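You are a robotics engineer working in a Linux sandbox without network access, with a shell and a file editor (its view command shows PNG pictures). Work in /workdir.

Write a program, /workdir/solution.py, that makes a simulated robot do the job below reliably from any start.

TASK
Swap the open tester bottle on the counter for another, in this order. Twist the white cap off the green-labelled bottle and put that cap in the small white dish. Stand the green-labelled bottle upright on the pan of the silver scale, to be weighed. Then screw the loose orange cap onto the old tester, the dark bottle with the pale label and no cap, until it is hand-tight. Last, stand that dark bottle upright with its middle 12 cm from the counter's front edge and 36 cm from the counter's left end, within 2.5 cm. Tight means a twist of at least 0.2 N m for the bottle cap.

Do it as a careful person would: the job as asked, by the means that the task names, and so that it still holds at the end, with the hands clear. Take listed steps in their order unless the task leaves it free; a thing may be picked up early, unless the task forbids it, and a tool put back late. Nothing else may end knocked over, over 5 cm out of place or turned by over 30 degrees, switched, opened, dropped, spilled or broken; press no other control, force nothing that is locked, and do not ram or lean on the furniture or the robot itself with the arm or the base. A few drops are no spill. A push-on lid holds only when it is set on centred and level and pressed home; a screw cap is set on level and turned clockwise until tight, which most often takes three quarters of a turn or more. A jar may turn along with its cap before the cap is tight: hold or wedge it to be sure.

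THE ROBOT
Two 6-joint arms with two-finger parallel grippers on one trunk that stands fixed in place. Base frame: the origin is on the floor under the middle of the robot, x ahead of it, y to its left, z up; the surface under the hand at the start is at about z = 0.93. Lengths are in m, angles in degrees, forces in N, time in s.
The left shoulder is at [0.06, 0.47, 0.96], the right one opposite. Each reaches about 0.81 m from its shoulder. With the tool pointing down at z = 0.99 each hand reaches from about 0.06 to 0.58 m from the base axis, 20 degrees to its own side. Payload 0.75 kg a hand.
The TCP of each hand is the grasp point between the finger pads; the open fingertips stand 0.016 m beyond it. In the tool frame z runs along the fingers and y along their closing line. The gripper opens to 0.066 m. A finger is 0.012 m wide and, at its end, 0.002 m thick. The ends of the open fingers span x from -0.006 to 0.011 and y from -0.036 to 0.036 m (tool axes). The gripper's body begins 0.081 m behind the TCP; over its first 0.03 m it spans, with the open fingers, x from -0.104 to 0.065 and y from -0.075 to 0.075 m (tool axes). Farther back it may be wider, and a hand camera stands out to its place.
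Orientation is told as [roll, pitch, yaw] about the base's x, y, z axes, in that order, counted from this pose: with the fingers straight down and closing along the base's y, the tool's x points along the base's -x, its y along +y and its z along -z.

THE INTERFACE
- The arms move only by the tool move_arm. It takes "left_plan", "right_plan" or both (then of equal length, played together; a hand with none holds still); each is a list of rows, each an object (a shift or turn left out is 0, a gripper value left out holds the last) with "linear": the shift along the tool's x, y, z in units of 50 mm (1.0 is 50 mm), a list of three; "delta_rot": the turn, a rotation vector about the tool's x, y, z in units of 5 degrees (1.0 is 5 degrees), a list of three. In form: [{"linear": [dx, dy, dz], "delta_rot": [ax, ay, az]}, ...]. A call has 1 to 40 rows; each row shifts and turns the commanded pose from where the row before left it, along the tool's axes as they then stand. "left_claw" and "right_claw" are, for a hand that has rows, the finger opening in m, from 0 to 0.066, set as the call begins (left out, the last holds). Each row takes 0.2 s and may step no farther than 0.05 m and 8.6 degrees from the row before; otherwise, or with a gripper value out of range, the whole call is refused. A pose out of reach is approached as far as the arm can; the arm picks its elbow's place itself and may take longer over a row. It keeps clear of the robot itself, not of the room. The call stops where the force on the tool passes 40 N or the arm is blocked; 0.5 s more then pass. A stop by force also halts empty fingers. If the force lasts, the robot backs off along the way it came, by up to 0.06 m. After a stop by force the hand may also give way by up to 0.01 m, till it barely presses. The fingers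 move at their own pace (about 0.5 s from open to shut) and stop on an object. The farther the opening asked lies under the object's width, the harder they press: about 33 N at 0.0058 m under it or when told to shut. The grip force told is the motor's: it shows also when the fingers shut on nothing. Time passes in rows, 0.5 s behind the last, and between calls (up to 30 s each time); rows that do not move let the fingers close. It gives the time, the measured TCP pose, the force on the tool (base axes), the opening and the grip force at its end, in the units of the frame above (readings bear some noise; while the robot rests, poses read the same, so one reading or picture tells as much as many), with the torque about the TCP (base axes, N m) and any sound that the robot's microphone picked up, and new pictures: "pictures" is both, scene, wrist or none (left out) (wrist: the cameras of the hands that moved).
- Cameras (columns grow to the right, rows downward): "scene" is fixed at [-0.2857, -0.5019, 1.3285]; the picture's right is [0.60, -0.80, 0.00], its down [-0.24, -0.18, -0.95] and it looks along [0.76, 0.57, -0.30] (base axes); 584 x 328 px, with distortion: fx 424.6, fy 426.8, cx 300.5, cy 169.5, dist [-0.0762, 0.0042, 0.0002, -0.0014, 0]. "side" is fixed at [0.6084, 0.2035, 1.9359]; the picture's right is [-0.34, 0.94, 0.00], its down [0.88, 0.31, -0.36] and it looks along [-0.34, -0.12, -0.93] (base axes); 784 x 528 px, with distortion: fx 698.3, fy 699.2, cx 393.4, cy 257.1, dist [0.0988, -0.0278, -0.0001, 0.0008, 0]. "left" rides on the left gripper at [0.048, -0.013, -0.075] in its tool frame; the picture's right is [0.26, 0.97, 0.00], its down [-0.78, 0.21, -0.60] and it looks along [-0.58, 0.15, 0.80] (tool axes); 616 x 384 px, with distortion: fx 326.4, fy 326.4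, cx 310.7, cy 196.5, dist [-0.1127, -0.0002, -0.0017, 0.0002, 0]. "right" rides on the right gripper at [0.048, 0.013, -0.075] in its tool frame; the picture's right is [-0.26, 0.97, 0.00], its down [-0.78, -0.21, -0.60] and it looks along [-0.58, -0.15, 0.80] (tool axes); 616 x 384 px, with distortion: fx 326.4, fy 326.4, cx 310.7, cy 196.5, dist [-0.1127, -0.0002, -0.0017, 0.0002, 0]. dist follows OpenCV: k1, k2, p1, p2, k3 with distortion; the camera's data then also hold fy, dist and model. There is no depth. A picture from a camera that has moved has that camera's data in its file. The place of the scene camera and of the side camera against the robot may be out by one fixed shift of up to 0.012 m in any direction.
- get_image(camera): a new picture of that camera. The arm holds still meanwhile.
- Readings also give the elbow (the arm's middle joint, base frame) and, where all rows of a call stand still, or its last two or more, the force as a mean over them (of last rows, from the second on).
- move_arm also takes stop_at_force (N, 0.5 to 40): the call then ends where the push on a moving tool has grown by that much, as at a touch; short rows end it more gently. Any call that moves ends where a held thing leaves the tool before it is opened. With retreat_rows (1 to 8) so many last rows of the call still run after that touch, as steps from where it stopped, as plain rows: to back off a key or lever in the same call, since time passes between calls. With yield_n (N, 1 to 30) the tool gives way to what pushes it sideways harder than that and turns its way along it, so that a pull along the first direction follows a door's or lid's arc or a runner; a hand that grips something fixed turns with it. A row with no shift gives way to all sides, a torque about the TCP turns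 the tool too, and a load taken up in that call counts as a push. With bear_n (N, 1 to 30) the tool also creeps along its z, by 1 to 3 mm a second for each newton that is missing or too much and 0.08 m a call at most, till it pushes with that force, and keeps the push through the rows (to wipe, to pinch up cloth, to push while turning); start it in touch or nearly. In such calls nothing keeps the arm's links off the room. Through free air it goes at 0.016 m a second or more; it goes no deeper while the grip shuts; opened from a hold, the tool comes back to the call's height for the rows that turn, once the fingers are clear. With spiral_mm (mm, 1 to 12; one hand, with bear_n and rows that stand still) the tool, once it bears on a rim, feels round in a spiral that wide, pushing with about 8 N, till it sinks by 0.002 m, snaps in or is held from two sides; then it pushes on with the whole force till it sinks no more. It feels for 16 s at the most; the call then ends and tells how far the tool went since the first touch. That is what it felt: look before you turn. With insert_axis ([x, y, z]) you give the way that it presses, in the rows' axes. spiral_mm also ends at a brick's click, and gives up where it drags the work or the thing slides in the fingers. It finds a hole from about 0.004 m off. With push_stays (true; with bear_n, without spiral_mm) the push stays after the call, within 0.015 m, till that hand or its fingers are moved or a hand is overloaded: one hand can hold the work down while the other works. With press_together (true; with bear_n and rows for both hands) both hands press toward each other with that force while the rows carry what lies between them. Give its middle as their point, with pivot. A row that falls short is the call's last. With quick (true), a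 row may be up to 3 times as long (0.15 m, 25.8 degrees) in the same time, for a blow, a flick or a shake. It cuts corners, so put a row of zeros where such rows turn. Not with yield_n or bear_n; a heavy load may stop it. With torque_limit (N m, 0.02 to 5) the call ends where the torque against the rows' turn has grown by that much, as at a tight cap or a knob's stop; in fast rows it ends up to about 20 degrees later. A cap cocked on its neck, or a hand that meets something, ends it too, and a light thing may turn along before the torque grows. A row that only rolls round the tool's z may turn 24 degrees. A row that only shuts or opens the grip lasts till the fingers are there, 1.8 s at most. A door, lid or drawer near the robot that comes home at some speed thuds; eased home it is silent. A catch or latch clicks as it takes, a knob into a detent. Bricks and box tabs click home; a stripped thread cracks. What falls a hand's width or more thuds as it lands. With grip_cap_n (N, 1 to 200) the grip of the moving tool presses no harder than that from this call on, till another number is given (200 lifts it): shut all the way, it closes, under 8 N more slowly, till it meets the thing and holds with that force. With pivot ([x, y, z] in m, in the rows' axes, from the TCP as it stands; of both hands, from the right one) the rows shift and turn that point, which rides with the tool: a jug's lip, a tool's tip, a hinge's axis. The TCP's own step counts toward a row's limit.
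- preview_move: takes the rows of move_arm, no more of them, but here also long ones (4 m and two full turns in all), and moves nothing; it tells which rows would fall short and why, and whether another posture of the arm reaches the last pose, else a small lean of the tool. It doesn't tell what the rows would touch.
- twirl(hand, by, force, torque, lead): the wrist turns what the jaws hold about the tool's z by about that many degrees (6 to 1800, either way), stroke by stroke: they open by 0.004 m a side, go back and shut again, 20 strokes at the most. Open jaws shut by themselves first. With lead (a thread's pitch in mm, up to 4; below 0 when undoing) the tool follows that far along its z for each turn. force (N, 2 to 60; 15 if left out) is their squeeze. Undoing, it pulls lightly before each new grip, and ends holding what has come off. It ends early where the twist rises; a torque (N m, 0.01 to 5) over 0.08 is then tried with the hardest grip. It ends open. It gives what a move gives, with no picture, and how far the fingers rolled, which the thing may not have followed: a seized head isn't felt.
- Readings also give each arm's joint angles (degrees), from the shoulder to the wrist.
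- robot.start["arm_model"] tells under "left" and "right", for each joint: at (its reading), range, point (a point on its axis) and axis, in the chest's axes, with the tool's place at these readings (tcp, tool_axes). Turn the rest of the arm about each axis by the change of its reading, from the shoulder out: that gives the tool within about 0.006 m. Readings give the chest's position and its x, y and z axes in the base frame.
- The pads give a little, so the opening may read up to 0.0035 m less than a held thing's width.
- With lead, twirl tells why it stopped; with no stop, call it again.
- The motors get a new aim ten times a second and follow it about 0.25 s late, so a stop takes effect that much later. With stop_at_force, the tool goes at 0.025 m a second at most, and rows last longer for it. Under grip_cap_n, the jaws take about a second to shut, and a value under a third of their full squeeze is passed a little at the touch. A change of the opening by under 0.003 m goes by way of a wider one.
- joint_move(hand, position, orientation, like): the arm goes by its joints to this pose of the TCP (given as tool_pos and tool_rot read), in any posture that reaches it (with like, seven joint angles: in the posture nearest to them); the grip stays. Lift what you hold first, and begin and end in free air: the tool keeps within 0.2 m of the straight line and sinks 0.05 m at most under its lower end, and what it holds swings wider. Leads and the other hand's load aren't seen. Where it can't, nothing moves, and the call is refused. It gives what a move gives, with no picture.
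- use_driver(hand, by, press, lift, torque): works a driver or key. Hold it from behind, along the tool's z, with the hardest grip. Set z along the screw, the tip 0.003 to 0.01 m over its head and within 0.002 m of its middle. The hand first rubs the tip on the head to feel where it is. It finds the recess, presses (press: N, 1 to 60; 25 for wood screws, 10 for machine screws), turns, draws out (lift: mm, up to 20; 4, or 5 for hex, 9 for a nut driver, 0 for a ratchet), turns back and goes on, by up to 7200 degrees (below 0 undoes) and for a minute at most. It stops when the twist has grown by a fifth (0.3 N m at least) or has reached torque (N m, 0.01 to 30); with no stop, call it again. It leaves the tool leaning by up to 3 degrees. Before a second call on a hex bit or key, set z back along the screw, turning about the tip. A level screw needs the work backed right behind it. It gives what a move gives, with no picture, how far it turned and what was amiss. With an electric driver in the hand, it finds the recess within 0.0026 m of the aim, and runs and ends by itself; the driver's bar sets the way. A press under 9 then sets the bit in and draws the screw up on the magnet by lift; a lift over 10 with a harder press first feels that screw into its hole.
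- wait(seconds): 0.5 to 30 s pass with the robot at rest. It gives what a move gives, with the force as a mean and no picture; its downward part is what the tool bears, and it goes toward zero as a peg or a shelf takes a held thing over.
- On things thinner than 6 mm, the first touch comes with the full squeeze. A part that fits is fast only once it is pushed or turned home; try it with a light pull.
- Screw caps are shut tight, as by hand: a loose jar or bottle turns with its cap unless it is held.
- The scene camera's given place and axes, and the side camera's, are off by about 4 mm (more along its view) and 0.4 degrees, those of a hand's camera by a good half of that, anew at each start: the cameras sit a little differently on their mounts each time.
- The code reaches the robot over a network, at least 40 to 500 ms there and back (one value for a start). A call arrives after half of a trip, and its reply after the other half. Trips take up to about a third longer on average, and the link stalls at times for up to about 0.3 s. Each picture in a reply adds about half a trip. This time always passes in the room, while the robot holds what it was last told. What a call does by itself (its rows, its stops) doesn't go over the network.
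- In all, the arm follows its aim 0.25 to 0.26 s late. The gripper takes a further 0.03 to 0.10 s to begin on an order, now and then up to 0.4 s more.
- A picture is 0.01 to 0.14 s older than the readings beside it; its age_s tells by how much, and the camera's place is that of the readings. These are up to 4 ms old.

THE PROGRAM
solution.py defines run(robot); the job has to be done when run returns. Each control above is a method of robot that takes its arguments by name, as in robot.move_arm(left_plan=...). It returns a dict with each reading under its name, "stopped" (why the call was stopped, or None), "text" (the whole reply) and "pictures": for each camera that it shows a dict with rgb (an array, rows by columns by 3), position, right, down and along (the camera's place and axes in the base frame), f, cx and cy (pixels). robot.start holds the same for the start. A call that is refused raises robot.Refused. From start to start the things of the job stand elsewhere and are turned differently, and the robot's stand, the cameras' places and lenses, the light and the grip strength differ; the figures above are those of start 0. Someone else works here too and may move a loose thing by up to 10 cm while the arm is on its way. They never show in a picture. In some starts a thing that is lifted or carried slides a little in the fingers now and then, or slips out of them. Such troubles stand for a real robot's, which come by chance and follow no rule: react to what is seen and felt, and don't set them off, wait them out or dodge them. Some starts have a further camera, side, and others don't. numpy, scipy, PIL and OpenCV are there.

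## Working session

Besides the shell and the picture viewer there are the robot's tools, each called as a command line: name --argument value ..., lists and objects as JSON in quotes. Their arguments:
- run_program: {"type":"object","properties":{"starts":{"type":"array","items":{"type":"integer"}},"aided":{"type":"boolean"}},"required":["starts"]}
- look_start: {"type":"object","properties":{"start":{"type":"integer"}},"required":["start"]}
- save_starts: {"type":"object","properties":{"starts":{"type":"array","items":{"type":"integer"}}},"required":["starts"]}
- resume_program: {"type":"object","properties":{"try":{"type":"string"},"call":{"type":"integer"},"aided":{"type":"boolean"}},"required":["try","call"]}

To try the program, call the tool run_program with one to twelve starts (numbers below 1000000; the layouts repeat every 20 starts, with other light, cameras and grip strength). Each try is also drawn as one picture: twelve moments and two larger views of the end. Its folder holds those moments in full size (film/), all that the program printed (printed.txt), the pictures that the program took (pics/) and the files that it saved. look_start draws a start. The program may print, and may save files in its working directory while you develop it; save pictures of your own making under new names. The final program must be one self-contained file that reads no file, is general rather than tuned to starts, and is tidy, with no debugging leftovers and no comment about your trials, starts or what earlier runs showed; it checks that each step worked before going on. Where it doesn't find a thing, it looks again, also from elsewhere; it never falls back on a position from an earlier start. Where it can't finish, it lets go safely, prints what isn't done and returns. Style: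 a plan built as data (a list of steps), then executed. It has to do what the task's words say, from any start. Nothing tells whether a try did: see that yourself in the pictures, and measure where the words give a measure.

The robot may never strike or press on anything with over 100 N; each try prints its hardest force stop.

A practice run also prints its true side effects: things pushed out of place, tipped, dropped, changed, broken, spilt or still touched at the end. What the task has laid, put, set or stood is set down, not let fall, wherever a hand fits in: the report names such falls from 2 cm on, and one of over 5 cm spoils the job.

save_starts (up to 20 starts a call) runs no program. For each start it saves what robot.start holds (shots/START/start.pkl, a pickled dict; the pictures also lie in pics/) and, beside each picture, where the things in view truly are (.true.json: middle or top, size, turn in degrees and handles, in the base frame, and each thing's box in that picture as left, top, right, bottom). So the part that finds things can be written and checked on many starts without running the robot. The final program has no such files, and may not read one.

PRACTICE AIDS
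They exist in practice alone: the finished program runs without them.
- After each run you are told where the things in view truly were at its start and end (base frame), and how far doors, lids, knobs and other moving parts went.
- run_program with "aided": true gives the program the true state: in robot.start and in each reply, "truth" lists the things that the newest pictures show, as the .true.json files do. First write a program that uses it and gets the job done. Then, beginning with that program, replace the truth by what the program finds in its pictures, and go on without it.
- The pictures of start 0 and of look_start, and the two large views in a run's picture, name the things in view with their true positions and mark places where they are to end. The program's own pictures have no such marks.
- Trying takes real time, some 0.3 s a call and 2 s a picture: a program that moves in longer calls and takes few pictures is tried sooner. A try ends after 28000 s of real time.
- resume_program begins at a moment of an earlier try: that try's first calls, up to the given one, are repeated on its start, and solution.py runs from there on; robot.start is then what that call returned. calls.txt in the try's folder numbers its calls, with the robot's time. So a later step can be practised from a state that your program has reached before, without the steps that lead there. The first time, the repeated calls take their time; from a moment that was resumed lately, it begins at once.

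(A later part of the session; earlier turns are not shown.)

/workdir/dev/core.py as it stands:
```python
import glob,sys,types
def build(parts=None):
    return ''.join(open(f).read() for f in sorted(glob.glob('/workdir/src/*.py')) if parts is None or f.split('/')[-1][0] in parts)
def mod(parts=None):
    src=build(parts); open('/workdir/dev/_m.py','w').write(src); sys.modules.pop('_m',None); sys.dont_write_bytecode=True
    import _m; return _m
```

```bash
cd /workdir; cat src/d_arm.py
```

```text
# ---------------------------------------------------------------- the arms

JOINTS = [0, 1, 3, 4, 5, 6]  # of the seven readings; the third is no real joint
JOINT_OFFSET = np.array([0.6, 0.8, 1.0, 2.0, 2.0, 3.0]) * DEG  # spreads of the readings' errors
JOINT_SAG = np.array([0.15, 0.3, 1.0, 1.0]) * DEG  # of the second to fifth joint, for each N m of weight
JOINT_PLAY = np.array([0.1, 0.15, 0.15, 0.3, 0.3, 0.4]) * DEG
# Friction leaves a joint behind its aim by about this much, moving down and up its scale,
# and the shoulder by more for each N m that it bears.
LAG = np.array([[-0.12, -0.6, -0.65, -0.1, -0.25, -0.2], [0.12, 0.5, 0.1, 0.1, 0.15, 0.2]]) * DEG
LOAD_LAG = np.outer([-0.24, -0.12], np.eye(6)[1]) * DEG
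STILL = {"linear": [0, 0, 0], "delta_rot": [0, 0, 0]}
TILT, SPIN = 3, 4
SPARE = 0.018  # the arm is never stretched closer than this to its full length
OPEN = 0.066


def stance_at(point, tilt=0.0, spin=0.0):
    """A hand's pose in its arm's upright plane: the TCP, the tilt from straight down, the spin about the tool's z."""
    return np.r_[point, tilt, spin]


def shifted(stance, shift):
    return stance + np.r_[shift, 0, 0]


def spun(stance, spin):
    return np.r_[stance[:SPIN], spin]


def shot_pose(shot):
    return squared_up(np.array([shot["right"], shot["down"], shot["along"]], float).T), np.array(shot["position"], float)


def tool_pose(reply, name):
    axes = Rotation.from_euler("xyz", reply[name + "_tool_rot"], degrees=True).as_matrix() @ TOOL_DOWN
    return axes, np.array(reply[name + "_tool_pos"], float)


class Kinematics:
    """An arm's geometry, and its true pose as the readings and the belief give it."""

    def __init__(self, start, name, belief):
        model, chest = start["arm_model"][name], np.array(start["chest position"])
        self.name, self.belief = name, belief
        self.home = np.radians(model["at"])[JOINTS]
        self.limits = np.radians(model["range"])[JOINTS]
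        self.pivots, self.spins = np.array(model["point"])[JOINTS] + chest, unit(np.array(model["axis"])[JOINTS])
        self.home_pose = squared_up(np.transpose(model["tool_axes"])), model["tcp"] + chest
        self.shoulder = self.pivots[1]
        self.links = norm(np.diff([self.shoulder, self.pivots[2], self.pivots[4], self.home_pose[1]], axis=0))
        flat = self.home * [1, 1, 1, 0, 1, 1]
        self.zero = flat - self.angles_at(self.stance_of(self.forward(flat)[:2]))
        self.errors = belief.add(np.r_[JOINT_OFFSET, JOINT_SAG])
        self.joints, self.frame = self.home, None
        self.read(start)
        (axes, origin), (eye_axes, eye) = tool_pose(start, name), shot_pose(start["pictures"][name])
        self.camera = Frame(belief, axes.T @ eye_axes, (eye - origin) @ axes, belief.add([0.25 * DEG] * 3 + [0.0025] * 3))

    def read(self, reply):
        """Take in a reply's readings; the tool's position refines the rounded joint angles."""
        joints = np.radians(reply[self.name + "_joint angles"])[JOINTS]
        _, origin, spins, pivots = self.forward(joints)
        levers = np.cross(spins, origin - pivots)
        self.joints = joints + levers @ np.linalg.solve(levers.T @ levers + 0.03 * np.eye(3),
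                                                        tool_pose(reply, self.name)[1] - origin)
        self.opening, self.grip = reply[self.name + "_gripper_width"], reply[self.name + "_gripper_force"]
        self.moment = np.array(reply[self.name + "_moment"])

    def forward(self, joints):
        """The tool's axes and origin at these joint angles, and each joint's axis and a point on it."""
        axes, shift, spins, pivots = np.eye(3), np.zeros(3), [], []
        for spin, pivot, angle in zip(self.spins, self.pivots, joints - self.home):
            spins.append(axes @ spin)
            pivots.append(axes @ pivot + shift)
            axes = axes @ turn(spin * angle)
            shift = pivots[-1] - axes @ pivot
        return axes @ self.home_pose[0], axes @ self.home_pose[1] + shift, np.array(spins), np.array(pivots)

    def pose_at(self, stance):
        heading = turn(EZ * bearing(stance[:3] - self.shoulder))
        return heading @ turn(-EY * stance[TILT]) @ TOOL_DOWN @ turn(EZ * stance[SPIN]), stance[:3]

    def stance_of(self, pose):
        axes = turn(-EZ * bearing(pose[1] - self.shoulder)) @ pose[0]
        tilt = np.arctan2(axes[0, 2], -axes[2, 2])
        return stance_at(pose[1], tilt, bearing(axes[:, 0] @ turn(-EY * tilt) @ TOOL_DOWN))

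    def bringing(self, inside, point, tilt, spin=0.0):
        """The stance that brings a point given in the tool's axes to a point in the room."""
        stance = stance_at(point, tilt, spin)
        for _ in range(4):
            stance[:3] = point - self.pose_at(stance)[0] @ inside
        return stance

    def backed(self, stance, distance):
        return shifted(stance, -distance * self.pose_at(stance)[0][:, 2])

    def drawn_in(self, stance):
        """The stance, brought toward the shoulder if it is out of reach."""
        while self.spare(stance) < SPARE:
            stance = shifted(stance, -0.003 * level(bearing(stance[:3] - self.shoulder)))
        return stance

    def wrist_bend(self, stance):
        return self.zero[4] + self.angles_at(stance)[4]

    def wrist_at(self, stance):
        """The wrist's place in the arm's plane, as a complex number from the shoulder."""
        out = stance[:3] - self.shoulder
        return norm(out[:2]) + 1j * (out[2] + self.links[2] * np.exp(1j * stance[TILT]))

    def angles_at(self, stance):
        wrist, (upper, fore, _) = self.wrist_at(stance), self.links
        rise = np.angle(wrist) + np.arccos(min((abs(wrist) ** 2 + upper ** 2 - fore ** 2) / (2 * upper * abs(wrist)), 1))
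        slope = np.angle(wrist - upper * np.exp(1j * rise))
        return np.array([bearing(stance[:3] - self.shoulder) * self.spins[0, 2], -rise, rise - slope, 0,
                         slope - stance[TILT], stance[SPIN] * self.spins[5] @ self.home_pose[0][:, 2]])

    def joints_at(self, stance):
        """What the joints read when the hand truly has that stance."""
        joints = self.zero + self.angles_at(stance)
        return joints - self.error(joints)

    def spare(self, stance):
        """How much farther the arm could stretch."""
        return self.links[:2].sum() - abs(self.wrist_at(stance))

    def error_basis(self, joints):
        """How each of the arm's unknown errors bends each joint: fixed offsets, and sag under the links' weight."""
        axes, origin, spins, pivots = self.forward(joints)
        weights = [(8, (pivots[1] + pivots[2]) / 2, 1), (12, (pivots[2] + pivots[4]) / 2, 2), (7, origin - 0.1 * axes[:, 2], 4)]
        basis = np.eye(6, 10)
        for j in range(1, 5):
            basis[j, 5 + j] = sum(np.cross(at - pivots[j], -load * EZ) @ spins[j] for load, at, last in weights if j <= last)
        return basis

    def hand(self):
        """The hand's frame now; it is the same frame for as long as the arm has not moved."""
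        if self.frame is None or abs(self.frame.joints - self.joints).max() > 0.15 * DEG:
            self.frame = HandFrame(self)
        return self.frame

    def error(self, joints):
        """True less read joint angles; the play found in the last picture holds near that posture."""
        error = self.error_basis(joints) @ self.belief.x[self.errors]
        if self.frame is not None:
            error += self.belief.x[self.frame.play] * np.exp(-(norm((joints - self.frame.joints)[:5]) / (25 * DEG)) ** 2)
        return error

    def pose(self):
        return self.forward(self.joints + self.error(self.joints))[:2]

    def stance(self):
        return self.stance_of(self.pose())


class Arm(Kinematics):
    """Moves an arm through stances, aiming each joint ahead by what its friction will hold back."""

    def __init__(self, robot, name, belief, team):
        super().__init__(robot.start, name, belief)
        self.robot, self.team = robot, team
        self.aim, self.lag, self.way = self.joints, LAG.copy(), np.zeros(6, int)
        self.stopped, self.load, self.adrift = None, None, True

    def call(self, control, **arguments):
        try:
            reply = getattr(self.robot, control)(**arguments)
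        except self.robot.Refused as refusal:
            raise Trouble(f"the {self.name} arm refused a move: {refusal}") from None
        for arm in self.team:
            arm.read(reply)
        self.stopped = reply["stopped"]
        if self.stopped:
            self.aim, self.adrift = self.joints + self.lags(self.joints).mean(0), True
        return reply

    def play(self, rows, claw=None, **options):
        if claw is not None:
            options[self.name + "_claw"] = float(claw)
        return self.call("move_arm", **{self.name + "_plan": rows}, **options)

    def rows_to(self, aim):
        """Rows from the last aim to a new one."""
        (axes, origin), (to_axes, to) = self.forward(self.aim)[:2], self.forward(aim)[:2]
        rotation = turn_of(axes.T @ to_axes)
        count = int(max(norm(to - origin) / 0.045, norm(rotation) / (8 * DEG))) + 1
        self.aim = aim
        return [{"linear": ((to - origin) @ axes @ turn(rotation * i / count) / count / 0.05).tolist(),
                 "delta_rot": (rotation / count / (5 * DEG)).tolist()} for i in range(count)]

    def swing(self, stance):
        """Go by the joints, whatever the wrist's posture; for an empty hand high above the counter."""
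        aim = self.joints_at(stance)
        axes, origin = self.forward(aim)[:2]
        angles = Rotation.from_matrix(axes @ TOOL_DOWN).as_euler("xyz", degrees=True)
        self.aim, self.adrift = aim, False
        self.call("joint_move", hand=self.name, position=origin.tolist(), orientation=angles.tolist(),
                  like=np.degrees(np.insert(aim, 2, 0)).tolist())

    def lags(self, joints):
        return self.lag + LOAD_LAG * self.error_basis(joints)[1, 6]

    def follow(self, *stances, pace=0.025, learn=True, **options):
        """Go through the stances in straight lines, by `pace` a row."""
        rows, last, rested = [], self.stance(), self.joints
        lag, self.way = self.aim - self.joints, np.zeros(6, int)
        for stance in stances:
            count = int(max(norm((stance - last)[:3]) / pace, abs(stance - last)[3:].max() / (7 * DEG))) + 1
            for between in np.linspace(last, stance, count + 1)[1:]:
                joints = self.joints_at(between)
                moving = abs(joints - rested) > 0.1 * DEG
                self.way = np.where(moving, np.sign(joints - rested), self.way)
                down, up = self.lags(joints)
                lag = np.where(moving, np.where(self.way > 0, up, down), lag)
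                rested = np.where(moving, joints, rested)
                rows += self.rows_to(joints + lag)
            last = stance
        rows.append(STILL)
        for part in np.array_split(rows, len(rows) // 41 + 1):
            self.play(list(part), **options)
            if self.stopped:
                return
        if learn:
            surprise = np.array([self.way < 0, self.way > 0]) * (self.aim - self.joints - self.lags(self.joints))
            self.lag = np.clip(self.lag + 0.5 * surprise, LAG - 0.8 * DEG, LAG + 0.8 * DEG)

    def miss(self, stance):
        """How far the hand is from a stance; a turn counts by what it does 5 cm away."""
        (axes, origin), (to_axes, to) = self.pose(), self.pose_at(stance)
        return np.hypot(norm(to - origin), 0.05 * norm(turn_of(axes.T @ to_axes)))

    def settle(self, stance, tolerance=0.002, tries=5):
        for _ in range(tries):
            if self.miss(stance) < tolerance:
                break
            self.follow(stance)

    def rest(self, depth):
        """Aim a little below where the hand is; an aim left ahead of it would make the arm creep."""
        joints = self.joints + self.joints_at(shifted(self.stance(), -depth * EZ)) - self.joints_at(self.stance())
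        self.play(self.rows_to(joints + self.lags(joints).mean(0)))

    def set_claw(self, opening):
        self.play([STILL] * 3, claw=opening)

    def skin(self, stance=None):
        """Points on the hand and on what it holds, now or at a stance."""
        axes, origin = self.pose() if stance is None else self.pose_at(stance)
        points = Fingers(self.opening if self.load else OPEN).skin()
        if self.load:
            turned, foot = self.load.base.local()
            points = np.vstack([points, self.load.shape.skin() @ turned.T + foot])
        return points @ axes.T + origin
```

```bash
cd /workdir; cat src/e_world.py
```

```text
# ---------------------------------------------------------------- the things and where they are

UPRIGHT = np.eye(3)
SEARCH_MIDDLE, SEARCH_REACH = np.array([0.48, 0, COUNTER_Z]), np.array([0.27, 0.6])
# Spreads of a pose's turn and shift: standing, lying anyhow on the counter, and as one uncalibrated picture shows it.
STANDING = [0.001, 0.001, 0, 0.01, 0.01, 0.0002]
FLAT = [0, 0, 0.05, 0.01, 0.01, 0]
ROUGH = [0.04] * 3 + [0.005] * 3
# The same in the tool's axes, of a thing that has just been gripped and of one that has been carried.
GRIPPED = [0.01, 0.01, 0.01, 0.001, 0.0005, 0.001]
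SLIDING = [0.02, 0.05, 0.02, 0.002, 0.0005, 0.002]


class Thing:
    """A thing's shape and its place, which is either in the room or in a hand."""

    def __init__(self, name, shape, belief, spreads=STANDING):
        self.name, self.shape, self.belief, self.spreads = name, shape, belief, spreads
        self.base, self.arm, self.grasp, self.ground = None, None, None, COUNTER_Z
        self.seen = self.lost = self.lifted = False

    def put(self, pose, spreads=None, arm=None):
        """Start anew from this pose: in the base frame or, with an arm, in its tool's axes."""
        if self.arm:
            self.arm.load = None
        self.base, self.arm = Frame(self.belief, *pose, self.belief.add(spreads or self.spreads)), arm
        if arm:
            arm.load = self

    def stand(self, point, ground):
        self.put((UPRIGHT, np.r_[point[:2], ground]))
        self.ground, self.lifted = ground, False

    def merge(self):
        """A cap on its bottle counts as part of that."""
        self.put(self.pose())
        self.base = None

    def rests_at(self, point, within):
        return not self.arm and not self.lost and apart(self.at, point) < within

    def frame(self):
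        return self.base.within(self.arm.hand()) if self.arm else self.base

    def pose(self):
        return composed(self.arm.pose(), self.base.local()) if self.arm else self.base.local()

    @property
    def at(self):
        return self.pose()[1]

    def point(self, local):
        axes, origin = self.pose()
        return origin + local @ axes.T


class World:
    """What the hands' cameras have shown of the things and the arms."""

    def __init__(self, robot):
        self.belief, self.arms = Belief(), []
        self.arms += [Arm(robot, name, self.belief, self.arms) for name in ("left", "right")]
        self.green = Thing("green-labelled bottle", GREEN_CAPPED, self.belief)
        self.dark = Thing("dark bottle", DARK_OPEN, self.belief)
        self.white = Thing("white cap", WHITE_CAP, self.belief)
        self.orange = Thing("orange cap", ORANGE_CAP, self.belief)
        self.dish = Thing("dish", DISH, self.belief)
        self.scale = Thing("scale", SCALE, self.belief, FLAT)
        self.counter = Thing("counter", Counter(), self.belief, FLAT)

    @property
    def things(self):
        """The things whose places are known."""
        every = self.green, self.dark, self.white, self.orange, self.dish, self.scale, self.counter
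        return [thing for thing in every if thing.base]

    def pictures(self, *arms):
        reply = arms[0].call("move_arm", pictures="wrist", **{arm.name + "_plan": [STILL] for arm in arms})
        return [self.picture(arm, reply["pictures"][arm.name]) for arm in arms]

    def picture(self, arm, shot):
        """Empty, wide open fingers show how the camera sits on the hand; what they cover is left out."""
        hand, fingers = arm.hand(), Fingers(arm.opening)
        picture = Picture(shot, arm.camera.within(hand))
        if not self.counter.base:
            sighting = Sighting(picture, fingers, "fingers", hand, masked=False)
            sighting.snap(picture.nudged(fingers, hand.pose(), [0.005] * 3, masked=False), [0.004] * 3 + [0.003] * 3)
            if sighting.sure:
                self.belief.fit([sighting], 2, keep=True)
        picture.mask(fingers, hand.pose())
        return picture

    def block(self, picture):
        """Tell the picture what may hide what."""
        picture.solids = [(thing.name, thing.shape, thing.pose()) for thing in self.things]
        picture.solids += [("hand", Fingers(arm.opening), arm.pose()) for arm in self.arms if picture.frame.parent.arm is not arm]

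    def sight(self, picture, thing, reach):
        """Look for a thing close to where it should be."""
        sighting, pose = Sighting(picture, thing.shape, thing.name, thing.frame()), thing.frame().pose()
        if thing is self.counter:
            return sighting.snap(pose, [0.01] * 3 + [0.004] * 3, (8, 4, 2))
        reach = [0.005] * 3 if thing.arm else [reach, reach, 0.005]
        return sighting.snap(picture.nudged(thing.shape, pose, reach, thing.name), ROUGH)

    def sightings(self, pictures, reach):
        for picture in pictures:
            self.block(picture)
        every = [self.sight(picture, thing, reach) for picture in pictures for thing in self.things]
        return [sighting for sighting in every if sighting.sure]

    def refit(self, sightings, tolerances=(6, 2)):
        for tolerance in tolerances:
            self.belief.fit(sightings, tolerance)

    def candidates(self, picture, thing, middle, reach):
        """Fitted sightings of the best places for a thing in one picture."""
        self.block(picture)
        shape = TARE_KEY if thing is self.scale else thing.shape
        places = picture.search(shape, (UPRIGHT, middle), reach, thing.name)[:3]
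        found = [Sighting(picture, shape, thing.name).snap(pose, ROUGH) for score, pose in places if score > 0.15]
        if thing is self.scale:
            found = [self.scale_around(key) for key in found if key.quality > 0.4]
        return [sighting for sighting in found if sighting.sure]

    def scale_around(self, key):
        """Turn the scale's outline about its tare key till it fits."""
        poses = [(axes, key.pose[1] - axes @ (TARE_AT * [1, 1, 0])) for axes in map(turn, np.outer(np.arange(180), 2 * DEG * EZ))]
        points = SCALE.outline(EZ)
        pose = max(poses, key=lambda p: key.picture.scores(points, p, np.zeros((1, 3)))[0])
        return Sighting(key.picture, SCALE, self.scale.name).snap(pose, ROUGH, (8, 5, 3, 2))

    def find(self, thing, pictures, middle=SEARCH_MIDDLE, reach=SEARCH_REACH, agree=0.03):
        """Put the thing where most pictures agree on it; gives their sightings, none if it doesn't show."""
        found = [self.candidates(picture, thing, middle, reach) for picture in pictures]

        def backers(sighting):
            near = ([s for s in own if apart(s.pose[1], sighting.pose[1]) < agree] for own in found)
            return [max(own, key=lambda s: s.weight) for own in near if own]

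        best = max((backers(s) for own in found for s in own), key=lambda b: sum(s.weight for s in b), default=[])
        if sum(s.quality - 0.35 for s in best) < 0.25:
            return []
        axes, origin = max(best, key=lambda s: s.weight).pose
        thing.put((turn(EZ * bearing(axes[:, 0])), np.r_[origin[:2], middle[2]]), np.add(thing.spreads, [0, 0, 0, agree, agree, 0]).tolist())
        for sighting in best:
            sighting.frame = thing.frame()
        return best

    def find_counter(self, pictures):
        """Slide each of the two edges over the pictures: the front one before the things, the left one beside them."""
        places = np.array([thing.at for thing in self.things])
        nearest, leftmost = places[:, 0].min(), places[:, 1].max()
        corner = np.array([nearest, leftmost, COUNTER_Z])
        for edge, way, span in (FRONT_EDGE, -EX, 0.35), (LEFT_EDGE, EY, 0.5):
            shifts = np.outer(np.arange(0.03, span, 0.0015), way)
            total = np.zeros(len(shifts))
            for picture in pictures:
                inside = (corner + shifts - picture.frame.pose()[1]) @ way > -0.02
                total += inside * picture.scores(edge, (UPRIGHT, corner), shifts)
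            if total.max() < 0.3:
                return False
            corner = corner + shifts[total.argmax()]
        self.counter.put((UPRIGHT, corner))
        return True

    def take_stock(self, pictures):
        """Find what is still missing in all pictures so far; gives the things that don't show."""
        sightings = self.sightings(pictures, 0.025)
        self.refit(sightings)
        wanted = self.green, self.dark, self.orange, self.dish, self.scale
        for thing in wanted:
            if not thing.base:
                sightings += self.find(thing, pictures, agree=0.07 if len(self.things) < 2 else 0.04)
                self.refit(sightings, (30, 8, 2))
        if self.things:
            self.refit(self.sightings(pictures, 0.02))
            if not self.counter.base:
                self.find_counter(pictures)
        return [thing for thing in (*wanted, self.counter) if not thing.base]

    def chart(self, pictures):
        """Take every cell that no picture shows bare, and that no known thing explains, for an obstacle."""
        cells = self.counter.point(CELLS)
        bare = np.any([picture.plain(cells) for picture in pictures], 0) | (CELLS[..., 0] < 0.03) | (CELLS[..., 1] > -0.03)
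        for thing in self.green, self.dark, self.orange, self.dish:
            bare |= apart(cells, thing.at) < thing.shape.radius + 0.03
        bare |= (abs(seen_from(self.scale.pose(), (UPRIGHT, cells))[1][..., :2]) < SCALE_HALF + 0.03).all(2)
        self.counter.shape.room = distance_transform_edt(binary_closing(bare, iterations=2) | bare) * CELL

    def keep(self, sightings):
        """Make these sightings part of the belief."""
        self.refit(sightings)
        self.belief.fit([sighting.match(3) for sighting in sightings], 1.2, keep=True)

    def look(self, *arms):
        """Bring the belief up to date with new pictures. A thing that no longer fits its place gets a new one."""
        pictures = self.pictures(*arms)
        sightings = self.sightings(pictures, 0.012)
        self.refit(sightings)
        for thing in self.things:
            own = [sighting for sighting in sightings if sighting.name == thing.name]
            thing.seen = bool(own)
            if own and not thing.arm and thing is not self.counter and min(s.misfit() for s in own) > 2.5:
                thing.put(thing.pose())
                for sighting in own:
                    sighting.frame = thing.frame()
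        self.keep(sightings)
        return pictures

    def shows(self, thing, pictures):
        """Whether the last look showed a thing where it was or, failing that, somewhere round that place."""
        if not thing.seen and not thing.arm:
            sightings = self.find(thing, pictures, thing.at, np.array([0.12, 0.12]))
            thing.seen = bool(sightings)
            self.keep(sightings)
        thing.lost = not thing.seen and not thing.arm
        return not thing.lost

    def locate(self, thing, arm):
        return self.shows(thing, self.look(arm))

    def gap(self, points, but=(), arm=None):
        """How near these points come to the other things and, if they are an arm's, to the other hand."""
        gaps = [thing.shape.gap(seen_from(thing.pose(), (UPRIGHT, points))[1]) for thing in self.things if thing not in but]
        return min(gaps + [cdist(points, other.skin()).min() for other in self.arms if arm and other is not arm and other.load])

    def under(self, point):
        """The dish or the scale, if that point lies on it."""
        return [thing for thing in (self.dish, self.scale) if thing.shape.gap(seen_from(thing.pose(), (UPRIGHT, point[None]))[1]) < 0.004]

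    def spots(self, depth):
        """Points on the counter, up to that far from its front edge."""
        return [self.counter.point(np.array([x, -y, 0])) for x in np.arange(0.06, depth, 0.02) for y in np.arange(0.06, 0.9, 0.02)]

    def free_spot(self, thing, merit):
        """The best of the spots that leave room round the thing."""
        for spot in sorted(self.spots(0.36), key=merit, reverse=True):
            if self.gap(thing.shape.skin() + spot, [thing]) > 0.04:
                return spot
        raise Trouble(f"there is no free spot for the {thing.name}")
```

```bash
cd /workdir; cat src/f_hands.py
```

```text
# ---------------------------------------------------------------- taking, carrying and setting down

CRUISE_Z = COUNTER_Z + 0.18  # with the TCP this high, the fingers pass over everything
VIEW_Z, VIEW_TILT = COUNTER_Z + 0.22, 24 * DEG
SIDE_TILT = 78 * DEG


@dataclass
class Grasp:
    """The point at `height` on a thing's axis comes to lie at `inside` (tool axes); the hand comes from `hover` back."""
    arm: Arm
    height: float
    inside: np.ndarray
    width: float
    tilt: float
    spin: float = 0.0
    hover: float = 0.09

    def stance(self, foot, back=0.0):
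        return self.arm.backed(self.arm.bringing(self.inside, foot + self.height * EZ, self.tilt, self.spin), back)

    def reaches(self, foot):
        stances = self.stance(foot), self.stance(foot, self.hover), self.stance(foot + 0.04 * EZ)
        return all(self.arm.spare(stance) > SPARE and apart(stance[:3], self.arm.shoulder) > 0.2 for stance in stances)

    def skin(self, foot):
        """Points on the hand as it comes to a thing that stands there."""
        return np.vstack([self.arm.skin(self.stance(foot, back)) for back in np.linspace(0, self.hover, 3)])


def top_grasp(arm, shape, tilt, spin=0.0):
    """A bottle is taken by its body, above its middle; a loose cap with the fingertips."""
    if shape.height > 0.05:
        return Grasp(arm, 0.052, np.array([0.0025, 0, 0.007]), 2 * shape.radius, tilt, spin, 0.1)
    return Grasp(arm, 0.002 + 0.004 * np.sin(tilt), np.array([0.001, 0, 0.0155]), 2 * shape.radius, tilt, spin, 0.06)


def side_grasp(arm, shape):
    return Grasp(arm, 0.051, np.array([0, 0, 0.007]), 2 * shape.radius, SIDE_TILT, hover=0.07)


def unhindered(arm):
    if arm.stopped:
        raise Trouble(f"the {arm.name} hand was stopped on its way")


def raised(arm, stance):
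    return arm.drawn_in(shifted(stance, max(CRUISE_Z - stance[2], 0) * EZ))


def travel(arm, stance):
    """Take a hand up, over everything and down to a stance; if it is empty, it opens."""
    up, over = raised(arm, arm.stance()), raised(arm, stance)
    claw = None if arm.load else OPEN
    bends = [arm.wrist_bend(between) for between in np.linspace(up, over, 9)]
    if arm.adrift or min(bends) < 10 * DEG and max(bends) > -5 * DEG:
        arm.follow(up)
        arm.swing(shifted(over, 0.03 * EZ) if arm.spare(shifted(over, 0.03 * EZ)) > SPARE else over)
        arm.follow(over, stance, claw=claw)
    else:
        arm.follow(up, over, stance, claw=claw)
    still_holding(arm)
    unhindered(arm)


def view_stance(arm, point, aside=0.0):
    """From here the hand's camera sees that point clear of the fingers."""
    out = max(apart(point, arm.shoulder) - 0.16, 0.2)
    place = arm.shoulder + out * level(bearing(point - arm.shoulder) + aside)
    return arm.drawn_in(stance_at(np.r_[place[:2], VIEW_Z], VIEW_TILT))


def inward(arm, degrees, out):
    """The point on the counter that far from the arm's shoulder, turned from straight ahead toward the other arm."""
    return np.r_[arm.shoulder[:2], COUNTER_Z] + out * level(-np.sign(arm.shoulder[1]) * degrees * DEG)


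def parked(arm):
    return arm.miss(view_stance(arm, inward(arm, 25, 0.42))) < 0.03


def park(arm):
    if not parked(arm):
        travel(arm, view_stance(arm, inward(arm, 25, 0.42)))


def make_room(world, but=None):
    """Park the hands; one that holds a standing bottle lets go of it."""
    for arm in sorted(world.arms, key=lambda arm: -arm.stance()[2]):
        if arm is not but:
            if arm.load and not arm.load.lifted:
                let_go(arm)
            park(arm)


def seek(world, thing):
    """See a thing anew, from one place after another if need be."""
    for arm in sorted(world.arms, key=lambda arm: apart(thing.at, arm.shoulder)):
        make_room(world)
        for aside in 0, 0.3, -0.3:
            travel(arm, view_stance(arm, thing.at, aside))
            if world.locate(thing, arm):
                return True
    return False


def approach(world, thing, grasp):
    """Bring the open fingers round a thing, looking at it on the way."""
    arm, planned = grasp.arm, thing.at
    travel(arm, grasp.stance(thing.at, grasp.hover))
    for back in grasp.hover / 2, 0:
        if not world.locate(thing, arm) or apart(thing.at, planned) > 0.02:
            arm.follow(grasp.stance(planned, grasp.hover))
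            raise Trouble(f"the {thing.name} is not where it was")
        arm.settle(grasp.stance(thing.at, grasp.hover if back else grasp.hover / 2), 0.004, 2)
        arm.follow(grasp.stance(thing.at, back))
        unhindered(arm)
    arm.settle(grasp.stance(thing.at))


def close_on(arm, width):
    """Shut the fingers; tells whether they hold something that wide."""
    arm.set_claw(0)
    return -0.005 < arm.opening - width < 0.003


def draw_back(arm, distance, claw=OPEN):
    arm.set_claw(claw)
    arm.follow(arm.drawn_in(arm.backed(arm.stance(), distance)))


def take(world, thing, grasp):
    arm = grasp.arm
    approach(world, thing, grasp)
    if not close_on(arm, grasp.width):
        draw_back(arm, grasp.hover)
        raise Trouble(f"the fingers missed the {thing.name}")
    axes, origin = seen_from(arm.pose(), thing.pose())
    thing.put((axes, origin - EY * (origin + grasp.height * axes[:, 2])), GRIPPED, arm)
    thing.grasp = grasp


def let_go(arm):
    """Open the fingers and draw them back. What they held stands where they had it."""
    thing = arm.load
    thing.stand(thing.at, thing.ground)
    draw_back(arm, max(thing.grasp.hover, 0.07), min(thing.grasp.width + 0.014, OPEN))


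def still_holding(arm):
    thing = arm.load
    if thing and arm.opening < thing.grasp.width - 0.006:
        thing.ground, thing.lost = COUNTER_Z, True
        let_go(arm)
        raise Trouble(f"the {thing.name} slipped out of the fingers")


def carry(world, arm, foot, tilt, spin, above=0.02):
    """Bring the held thing over a place, no higher than it takes to clear what is in between, and see how it sits."""
    thing, start = arm.load, arm.stance()
    end = arm.bringing(thing.base.local()[1], foot, tilt, spin)
    for height in max(thing.at[2] + 0.02, foot[2] + above) + np.arange(0, 0.13, 0.01):
        path = [arm.drawn_in(shifted(s, (height - z) * EZ)) for s, z in ((start, thing.at[2]), (end, foot[2]))]
        if world.gap(np.vstack([arm.skin(between) for between in np.linspace(*path, 14)]), [thing], arm) > 0.012:
            break
    thing.lifted = True
    arm.follow(*path, pace=0.015)
    still_holding(arm)
    unhindered(arm)
    thing.put(thing.base.local(), SLIDING, arm)
    return world.look(arm)


def set_down(arm, foot, tilt, spin):
    """Lower the held thing till it rests with its foot at that point, and let go."""
    thing = arm.load
    axes, origin = thing.base.local()
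    stance = arm.bringing(origin, foot, tilt, spin)
    lowest = (thing.shape.skin() @ (arm.pose_at(stance)[0] @ axes).T)[:, 2].min()
    stance = shifted(stance, -lowest * EZ)
    arm.follow(shifted(stance, 0.008 * EZ), pace=0.01)
    arm.settle(shifted(stance, 0.008 * EZ), 0.003, 2)
    for depth in 0.005, 0.009, 0.013:
        arm.follow(shifted(stance, -depth * EZ), pace=0.005, learn=False)
        if arm.stance()[2] > stance[2] - depth + 0.003:
            break
    thing.ground = foot[2]
    still_holding(arm)
    let_go(arm)


def best_top_grasp(world, thing, places):
    """The steepest grasp from above with room for the hand at each of these places."""
    tilts = np.arange(20 if thing.shape.height > 0.05 else 0, 51, 5) * DEG
    grasps = [top_grasp(arm, thing.shape, tilt, spin * DEG) for arm in world.arms if not arm.load
              for tilt in tilts for spin in ((0, -45, 45, 90) if tilt == 0 else (0,))]

    def merit(grasp):
        room = min(world.gap(grasp.skin(place), [thing, *world.under(place)]) for place in places)
        return min(room, 0.015) - 0.01 * grasp.tilt - 0.002 * abs(grasp.spin)

    return max((grasp for grasp in grasps if all(map(grasp.reaches, places))), key=merit, default=None)


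def move(world, thing, place):
    """Take a thing from above and stand it at a place; if no hand reaches both, by way of a spot between the hands."""
    if thing.arm and not thing.grasp.reaches(place):
        put_aside(world, thing)
    if not thing.arm:
        grasp = best_top_grasp(world, thing, [thing.at, place])
        if not grasp:
            place = world.free_spot(thing, lambda spot: -max(apart(spot, arm.shoulder) for arm in world.arms))
            grasp = best_top_grasp(world, thing, [thing.at, place])
        if not grasp:
            raise Trouble(f"no hand reaches the {thing.name}")
        make_room(world, but=grasp.arm)
        take(world, thing, grasp)
    arm, grasp = thing.arm, thing.grasp
    carry(world, arm, place, grasp.tilt, grasp.spin)
    set_down(arm, place, grasp.tilt, grasp.spin)
    world.locate(thing, arm)


def put_aside(world, thing):
    """Stand a held thing on the nearest free spot."""
    arm, grasp = thing.arm, thing.grasp
    if not thing.lifted:
        return let_go(arm)
    spot = world.free_spot(thing, lambda spot: -apart(spot, thing.at) - (not grasp.reaches(spot)))
    carry(world, arm, spot, grasp.tilt, grasp.spin)
    set_down(arm, spot, grasp.tilt, grasp.spin)
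```

```bash
cd /workdir; cat src/g_job.py; cat dev/hooks.py dev/mk.py
```

```text
# ---------------------------------------------------------------- the job

# Survey views: degrees inward of straight ahead, distance of the point looked at, spin of the hand in degrees.
FIRST_VIEWS = [(3, 0.42, 0), (35, 0.48, 0), (58, 0.62, 25), (55, 0.55, -30)]
MORE_VIEWS = [(-15, 0.45, 0), (20, 0.6, 20), (45, 0.7, 0), (70, 0.65, 0)]
STROKE = 90 * DEG
THREAD_RISE = 0.0045  # how far a cap rises from tight to free
CAP_WIDTH = 0.041
WHITE_GRIP_Z, ORANGE_GRIP_Z = 0.097, 0.107  # the twister's TCP above the bottle's foot
TIGHT = 0.42  # N m as read: twice the twist asked for, as the wrist's friction shows in it too
LEAST_TURN = 170 * DEG  # a cap that binds sooner than this sits cocked


class Job:
    """The actions and checks that the plan is made of. The twister turns the caps, the holder holds the bottles."""

    def __init__(self, robot):
        self.world = World(robot)
        self.twister = self.holder = None
        self.surveyed = self.tight = self.looked_over = False
        self.turned = 0.0

    def views(self, views):
        pictures = []
        make_room(self.world)
        for arm in self.world.arms:
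            for degrees, out, spin in views:
                travel(arm, spun(view_stance(arm, inward(arm, degrees, out)), -np.sign(arm.shoulder[1]) * spin * DEG))
                pictures += self.world.pictures(arm)
            park(arm)
        return pictures

    def survey(self):
        world, pictures = self.world, []
        for views in FIRST_VIEWS, MORE_VIEWS:
            pictures += self.views(views)
            missing = world.take_stock(pictures)
            if not missing:
                world.keep(world.sightings(pictures, 0.012))
                world.chart(pictures)
                self.surveyed = True
                return
        raise Trouble("not found: " + ", ".join(thing.name for thing in missing))

    def lost_things(self):
        return [thing for thing in self.world.things if thing.lost]

    def find_again(self):
        world, thing = self.world, self.lost_things()[0]
        if not seek(world, thing):
            sightings = world.find(thing, self.views(FIRST_VIEWS))
            if not sightings:
                raise Trouble(f"the {thing.name} is not to be seen")
            world.keep(sightings)
            thing.ground, thing.lost = COUNTER_Z, False

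    def goal(self):
        return self.world.counter.point(np.array([GOAL_FROM_FRONT, -GOAL_FROM_LEFT, 0]))

    def pan(self):
        return self.world.scale.point(PAN_MIDDLE)

    def dish_floor(self):
        return self.world.dish.point(DISH_FLOOR * EZ)

    def work_room(self, bottle, spot, twister, holder, slack=0.0):
        """The room at a spot where one hand reaches a cap from straight above and the other its bottle from the side."""
        near, far = apart(spot, twister.shoulder), apart(spot, holder.shoulder)
        if not (0.3 - slack < near < 0.475 + slack and 0.56 - slack < far < 0.72 + slack):
            return -1.0
        return min(self.world.gap(side_grasp(holder, bottle.shape).skin(spot), [bottle]),
                   self.world.gap(bottle.shape.skin() + spot, [bottle]) - 0.02)

    def at_work(self, bottle):
        if bottle.arm:
            return bottle.arm is self.holder and bottle.grasp.tilt == SIDE_TILT
        return bool(self.twister) and self.work_room(bottle, bottle.at, self.twister, self.holder, 0.012) > 0.008

    def bring_to_work(self, bottle, other):
        """Stand a bottle where both hands can work on it, with `other` on the twister's side."""
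        world = self.world

        def merit(option):
            spot, twister, holder = option
            stretch = abs(apart(spot, twister.shoulder) - 0.44) + abs(apart(spot, holder.shoulder) - 0.64)
            return min(self.work_room(bottle, *option), 0.04) - 0.1 * stretch - 0.05 * apart(other.at, twister.shoulder)

        spots = [spot for spot in world.spots(0.21) if bottle is world.green or apart(spot, self.goal()) > 0.06]
        spot, self.twister, self.holder = max(((spot, *arms) for spot in spots for arms in (world.arms, world.arms[::-1])), key=merit)
        if self.work_room(bottle, spot, self.twister, self.holder) < 0.008:
            raise Trouble("there is no free spot that both hands reach")
        move(world, bottle, spot)

    def hold(self, bottle):
        park(self.twister)
        take(self.world, bottle, side_grasp(self.holder, bottle.shape))
        self.holder.rest(0.003)

    def cap_grasp(self, bottle, height, way):
        """The twister's grasp at the start of a stroke; `way` is 1 to tighten and -1 to undo.

        In the middle of a stroke its small camera, not its rail or block, is toward the holding hand.
        """
        spin = wrapped(bearing(bottle.at - self.twister.shoulder) - bearing(bottle.at - self.holder.shoulder))
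        limit = self.twister.limits[5, 1] - STROKE / 2 - 12 * DEG
        return Grasp(self.twister, height, np.zeros(3), CAP_WIDTH, 0, np.clip(spin, -limit, limit) - way * STROKE / 2, 0.06)

    def spin_to(self, spin):
        self.twister.follow(spun(self.twister.stance(), spin), learn=False)
        unhindered(self.twister)

    def regrip(self, bottle, grasp, cap):
        arm = grasp.arm
        arm.set_claw(grasp.width + 0.012)
        arm.follow(grasp.stance(bottle.at))
        arm.settle(grasp.stance(bottle.at), 0.0018, 3)
        if not close_on(arm, grasp.width):
            draw_back(arm, grasp.hover)
            raise Trouble(f"the fingers lost the {cap.name}")

    def comes_off(self, bottle, cap, cap_z):
        """Pull lightly: a free cap lets the twister rise and leaves the holder behind. It is then the twister's load."""
        twister, holder = self.twister, self.holder
        stance, held_at = twister.stance(), holder.stance()[2]
        axes, origin = seen_from(twister.pose(), (UPRIGHT, bottle.point((cap_z + THREAD_RISE) * EZ)))
        twister.follow(shifted(stance, 0.012 * EZ), pace=0.004, learn=False)
        if (twister.stance()[2] - stance[2]) - (holder.stance()[2] - held_at) < 0.006:
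            twister.follow(stance, pace=0.004, learn=False)
            return False
        cap.put((axes, origin * EZ), SLIDING, twister)
        cap.grasp, cap.lifted = Grasp(twister, 0, origin * EZ, CAP_WIDTH, 0, hover=0.06), True
        bottle.shape = GREEN_BODY if bottle is self.world.green else DARK_OPEN
        return True

    def uncap(self):
        world, bottle = self.world, self.world.green
        grasp = self.cap_grasp(bottle, WHITE_GRIP_Z, -1)
        approach(world, bottle, grasp)
        for count in range(1, 13):
            self.regrip(bottle, grasp, world.white)
            self.spin_to(grasp.spin - STROKE)
            if count >= 6 and self.comes_off(bottle, world.white, WHITE_CAP_Z):
                return
        draw_back(self.twister, grasp.hover)
        raise Trouble("the white cap does not come off")

    def cap_to_dish(self):
        world, cap, arm = self.world, self.world.white, self.world.white.arm
        if not arm or cap.grasp.tilt:
            return move(world, cap, self.dish_floor())
        stances = [arm.bringing(cap.base.local()[1], self.dish_floor(), tilt, spin)
                   for tilt in np.arange(0, 36, 3) * DEG for spin in np.arange(-90, 91, 30) * DEG]
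        stances = [stance for stance in stances if arm.spare(shifted(stance, 0.05 * EZ)) > SPARE]
        if not stances:
            return put_aside(world, cap)
        planned = world.dish.at
        best = max(stances, key=lambda s: min(world.gap(arm.skin(s), [cap, world.dish], arm), 0.03) - 0.1 * s[TILT] - 0.002 * abs(s[SPIN]))
        pictures = carry(world, arm, self.dish_floor(), *best[TILT:], above=0.045)
        if not world.shows(world.dish, pictures) or apart(world.dish.at, planned) > 0.015:
            raise Trouble("the dish is not where it was")
        set_down(arm, self.dish_floor(), *best[TILT:])
        world.locate(cap, arm)

    def stand(self, bottle, place):
        """Stand a bottle at a place: by the holder if that has it and can, else by a grasp from above."""
        world, arm, grasp = self.world, bottle.arm, bottle.grasp
        if arm and grasp.tilt == SIDE_TILT:
            make_room(world, but=arm)
            if grasp.reaches(place) and arm.wrist_bend(grasp.stance(place + 0.03 * EZ)) < -4 * DEG \
                    and world.gap(grasp.skin(place), [bottle, *world.under(place)]) > 0.012:
                carry(world, arm, place, grasp.tilt, grasp.spin)
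                set_down(arm, place, grasp.tilt, grasp.spin)
                bottle.lost = True
                return
            put_aside(world, bottle)
        move(world, bottle, place)

    def cap_room(self, spot):
        """The room that the twister has to take the loose cap there from straight above, beyond the held bottle."""
        world, grasp = self.world, top_grasp(self.twister, ORANGE_CAP, 0)
        if not grasp.reaches(spot) or apart(spot, world.dark.at) < 0.1 \
                or apart(spot, self.holder.shoulder) < apart(world.dark.at, self.holder.shoulder):
            return -1.0
        return min(world.gap(grasp.skin(spot), [world.orange]), world.gap(ORANGE_CAP.skin() + spot, [world.orange]))

    def cap_at_hand(self):
        cap = self.world.orange
        if cap.arm:
            return cap.arm is self.twister and cap.grasp.tilt == 0
        return self.cap_room(cap.at) > 0.006

    def fetch_cap(self):
        world, cap = self.world, self.world.orange
        spots = [spot for spot in world.spots(0.36) if 0.35 < apart(spot, self.twister.shoulder) < 0.49 and apart(spot, world.dark.at) > 0.13]
        make_room(world, but=cap.arm or self.twister)
        move(world, cap, max(spots, key=lambda spot: min(self.cap_room(spot), 0.025) - 0.05 * apart(spot, cap.at)))

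    def set_cap_on(self):
        world, arm, cap, bottle = self.world, self.twister, self.world.orange, self.world.dark
        if not cap.arm:
            take(world, cap, top_grasp(arm, cap.shape, 0))
        spin = self.cap_grasp(bottle, ORANGE_GRIP_Z, 1).spin

        def neck(height=0.0):
            return bottle.point((bottle.shape.height + height) * EZ)

        def over_neck(height):
            return arm.bringing(cap.base.local()[1], neck(height), 0, spin)

        carry(world, arm, neck(), 0, spin, above=0.025)
        for height in 0.015, 0.008:
            arm.follow(over_neck(height), pace=0.008)
            world.look(arm, self.holder)
        arm.settle(over_neck(0.005), 0.0012, 6)
        arm.follow(over_neck(-0.011), pace=0.003, learn=False)
        still_holding(arm)
        world.look(arm, self.holder)
        if apart(cap.at, neck()) > 0.004 or cap.at[2] > neck(0.002)[2]:
            raise Trouble("the orange cap did not sink onto the neck")
        cap.merge()
        bottle.shape, self.turned = DARK_CAPPED, 0.0

    def tighten(self):
        """Turn stroke by stroke, feeling the twist after every few degrees."""
        world, arm, bottle = self.world, self.twister, self.world.dark
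        grasp = self.cap_grasp(bottle, ORANGE_GRIP_Z, 1)
        if arm.miss(grasp.stance(bottle.at)) > 0.02:
            approach(world, bottle, grasp)
            self.regrip(bottle, grasp, world.orange)
        twist = 0.0
        for count in range(1, 13):
            angle = 0.0
            while angle < STROKE - DEG and twist < TIGHT:
                angle = min(angle + (15 if twist < 0.17 else 5) * DEG, STROKE)
                self.spin_to(grasp.spin + angle)
                twist = max(arm.moment[2], 0.9 * twist)
            self.turned += angle
            if twist >= TIGHT:
                self.tight = True
                return draw_back(arm, grasp.hover)
            if count >= 8 and twist < TIGHT / 2 and self.comes_off(bottle, world.orange, ORANGE_CAP_Z):
                raise Trouble("the orange cap did not catch the thread")
            self.regrip(bottle, grasp, world.orange)
        draw_back(arm, grasp.hover)
        raise Trouble("the orange cap does not get tight")

    def let_go_safely(self):
        for arm in self.twister, *self.world.arms:
            try:
                if arm and arm.load:
                    put_aside(self.world, arm.load)
                elif arm and arm.opening < OPEN - 0.003:
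                    draw_back(arm, 0.05)
                if arm:
                    park(arm)
            except Trouble as trouble:
                print(f"While letting go: {trouble}.")


# ---------------------------------------------------------------- the plan

@dataclass
class Step:
    name: str
    act: Callable
    done: Callable
    tries: int = 5


def make_plan(job):
    """The steps in their order. The first one that is not done comes next, so a mishap leads back to what mends it."""
    world = job.world
    green, dark, white, orange = world.green, world.dark, world.white, world.orange

    def opened():
        return green.shape is GREEN_BODY

    def cap_is_on():
        return dark.shape is DARK_CAPPED

    return [
        Step("find the things and the counter's corner", job.survey, lambda: job.surveyed, 2),
        Step("see where a thing has got to", job.find_again, lambda: not job.lost_things(), 12),
        Step("bring the green-labelled bottle between the hands", lambda: job.bring_to_work(green, world.dish),
             lambda: opened() or job.at_work(green)),
        Step("hold the green-labelled bottle", lambda: job.hold(green), lambda: opened() or green.arm),
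        Step("twist the white cap off", job.uncap, opened),
        Step("put the white cap in the dish", job.cap_to_dish, lambda: white.rests_at(job.dish_floor(), 0.028)),
        Step("stand the green-labelled bottle on the pan", lambda: job.stand(green, job.pan()), lambda: green.rests_at(job.pan(), 0.02)),
        Step("bring the dark bottle between the hands", lambda: job.bring_to_work(dark, orange if orange.base else dark),
             lambda: job.tight or job.at_work(dark)),
        Step("bring the orange cap within reach", job.fetch_cap, lambda: cap_is_on() or job.cap_at_hand()),
        Step("hold the dark bottle", lambda: job.hold(dark), lambda: job.tight or dark.arm),
        Step("set the orange cap on the dark bottle", job.set_cap_on, cap_is_on, 7),
        Step("screw the orange cap tight", job.tighten, lambda: job.tight),
        Step("stand the dark bottle in its place", lambda: job.stand(dark, job.goal()), lambda: dark.rests_at(job.goal(), 0.012)),
        Step("take the hands clear", lambda: make_room(world), lambda: all(map(parked, world.arms))),
    ]


def run(robot):
    job = Job(robot)
    plan = make_plan(job)
    while step := next((step for step in plan if not step.done()), None):
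        if not step.tries:
            job.let_go_safely()
            print("Not done: " + "; ".join(later.name for later in plan[plan.index(step):]) + ".")
            return
        step.tries -= 1
        try:
            step.act()
        except Trouble as trouble:
            print(f"Trouble with '{step.name}': {trouble}.")
    print("Done.")


DBG=[]
def dbg(*a): DBG.append(' '.join(str(x) for x in a))
def truth_report(W):
    r=LOG[-1][2]; out=[]
    for t in r.get('truth',[]):
        k={'spirulina bottle':W.green,'lutein bottle':W.dark,'sample dish':W.dish}.get(t['name'])
        if t['name']=='bottle cap':
            c=[x for x in(W.orange,W.white) if x.base and apart(x.at,t['centre'])<.03]; k=min(c,key=lambda x:norm(x.at-t['centre'])) if c else None
        if k and k.base:
            h={'s':.017,'b':k.shape.height/2,'l':.0485}.get(t['name'][0]) if t['name'][:2]!='sp' else .044
            e=np.round((k.point(EZ*h)-t['centre'])*1e3).astype(int)
            if k.seen or k.arm or abs(e).max()>8: out.append(f"{k.name[:3]}{'*'*k.seen}{'^'*bool(k.arm)} {e[0]},{e[1]},{e[2]}"+(f" t{t['tilt']}" if t['tilt'] else ''))
    return ' | '.join(out)
_look=World.look
def look(W,*arms):
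    p=_look(W,*arms); dbg('  look',len(LOG)-1,''.join(a.name[0] for a in arms),truth_report(W)); return p
World.look=look
_plan=make_plan
def make_plan(job):
    plan=_plan(job)
    for s in plan:
        def act(s=s,f=s.act):
            dbg('STEP',len(LOG),s.name,job.twister and job.twister.name)
            try: f()
            except Trouble as t: dbg('TROUBLE',len(LOG)-1,t); raise
        s.act=act
    return plan
_spin=Job.spin_to
def spin_to(J,s):
    _spin(J,s); m=round(float(J.twister.moment[2]),2)
    if DBG[-1].startswith('  tw'): DBG[-1]+=f' {m}'
    else: dbg('  tw',len(LOG)-1,m)
Job.spin_to=spin_to
_db=draw_back
def draw_back(arm,*a):
    if arm.moment[2]>.3 and not arm.load: arm.call('move_arm',pictures='wrist',left_plan=[STILL],right_plan=[STILL]); dbg('  tightpic',len(LOG)-1)
    _db(arm,*a)
import sys;sys.path.insert(0,'/workdir/dev')
import core
parts=sys.argv[1]; src=core.build(None if parts=='all' else parts)
for f in sys.argv[2:]: src+=open(f'/workdir/dev/{f}.py').read()
open('/workdir/solution.py','w').write(src); compile(src,'s','exec')
```

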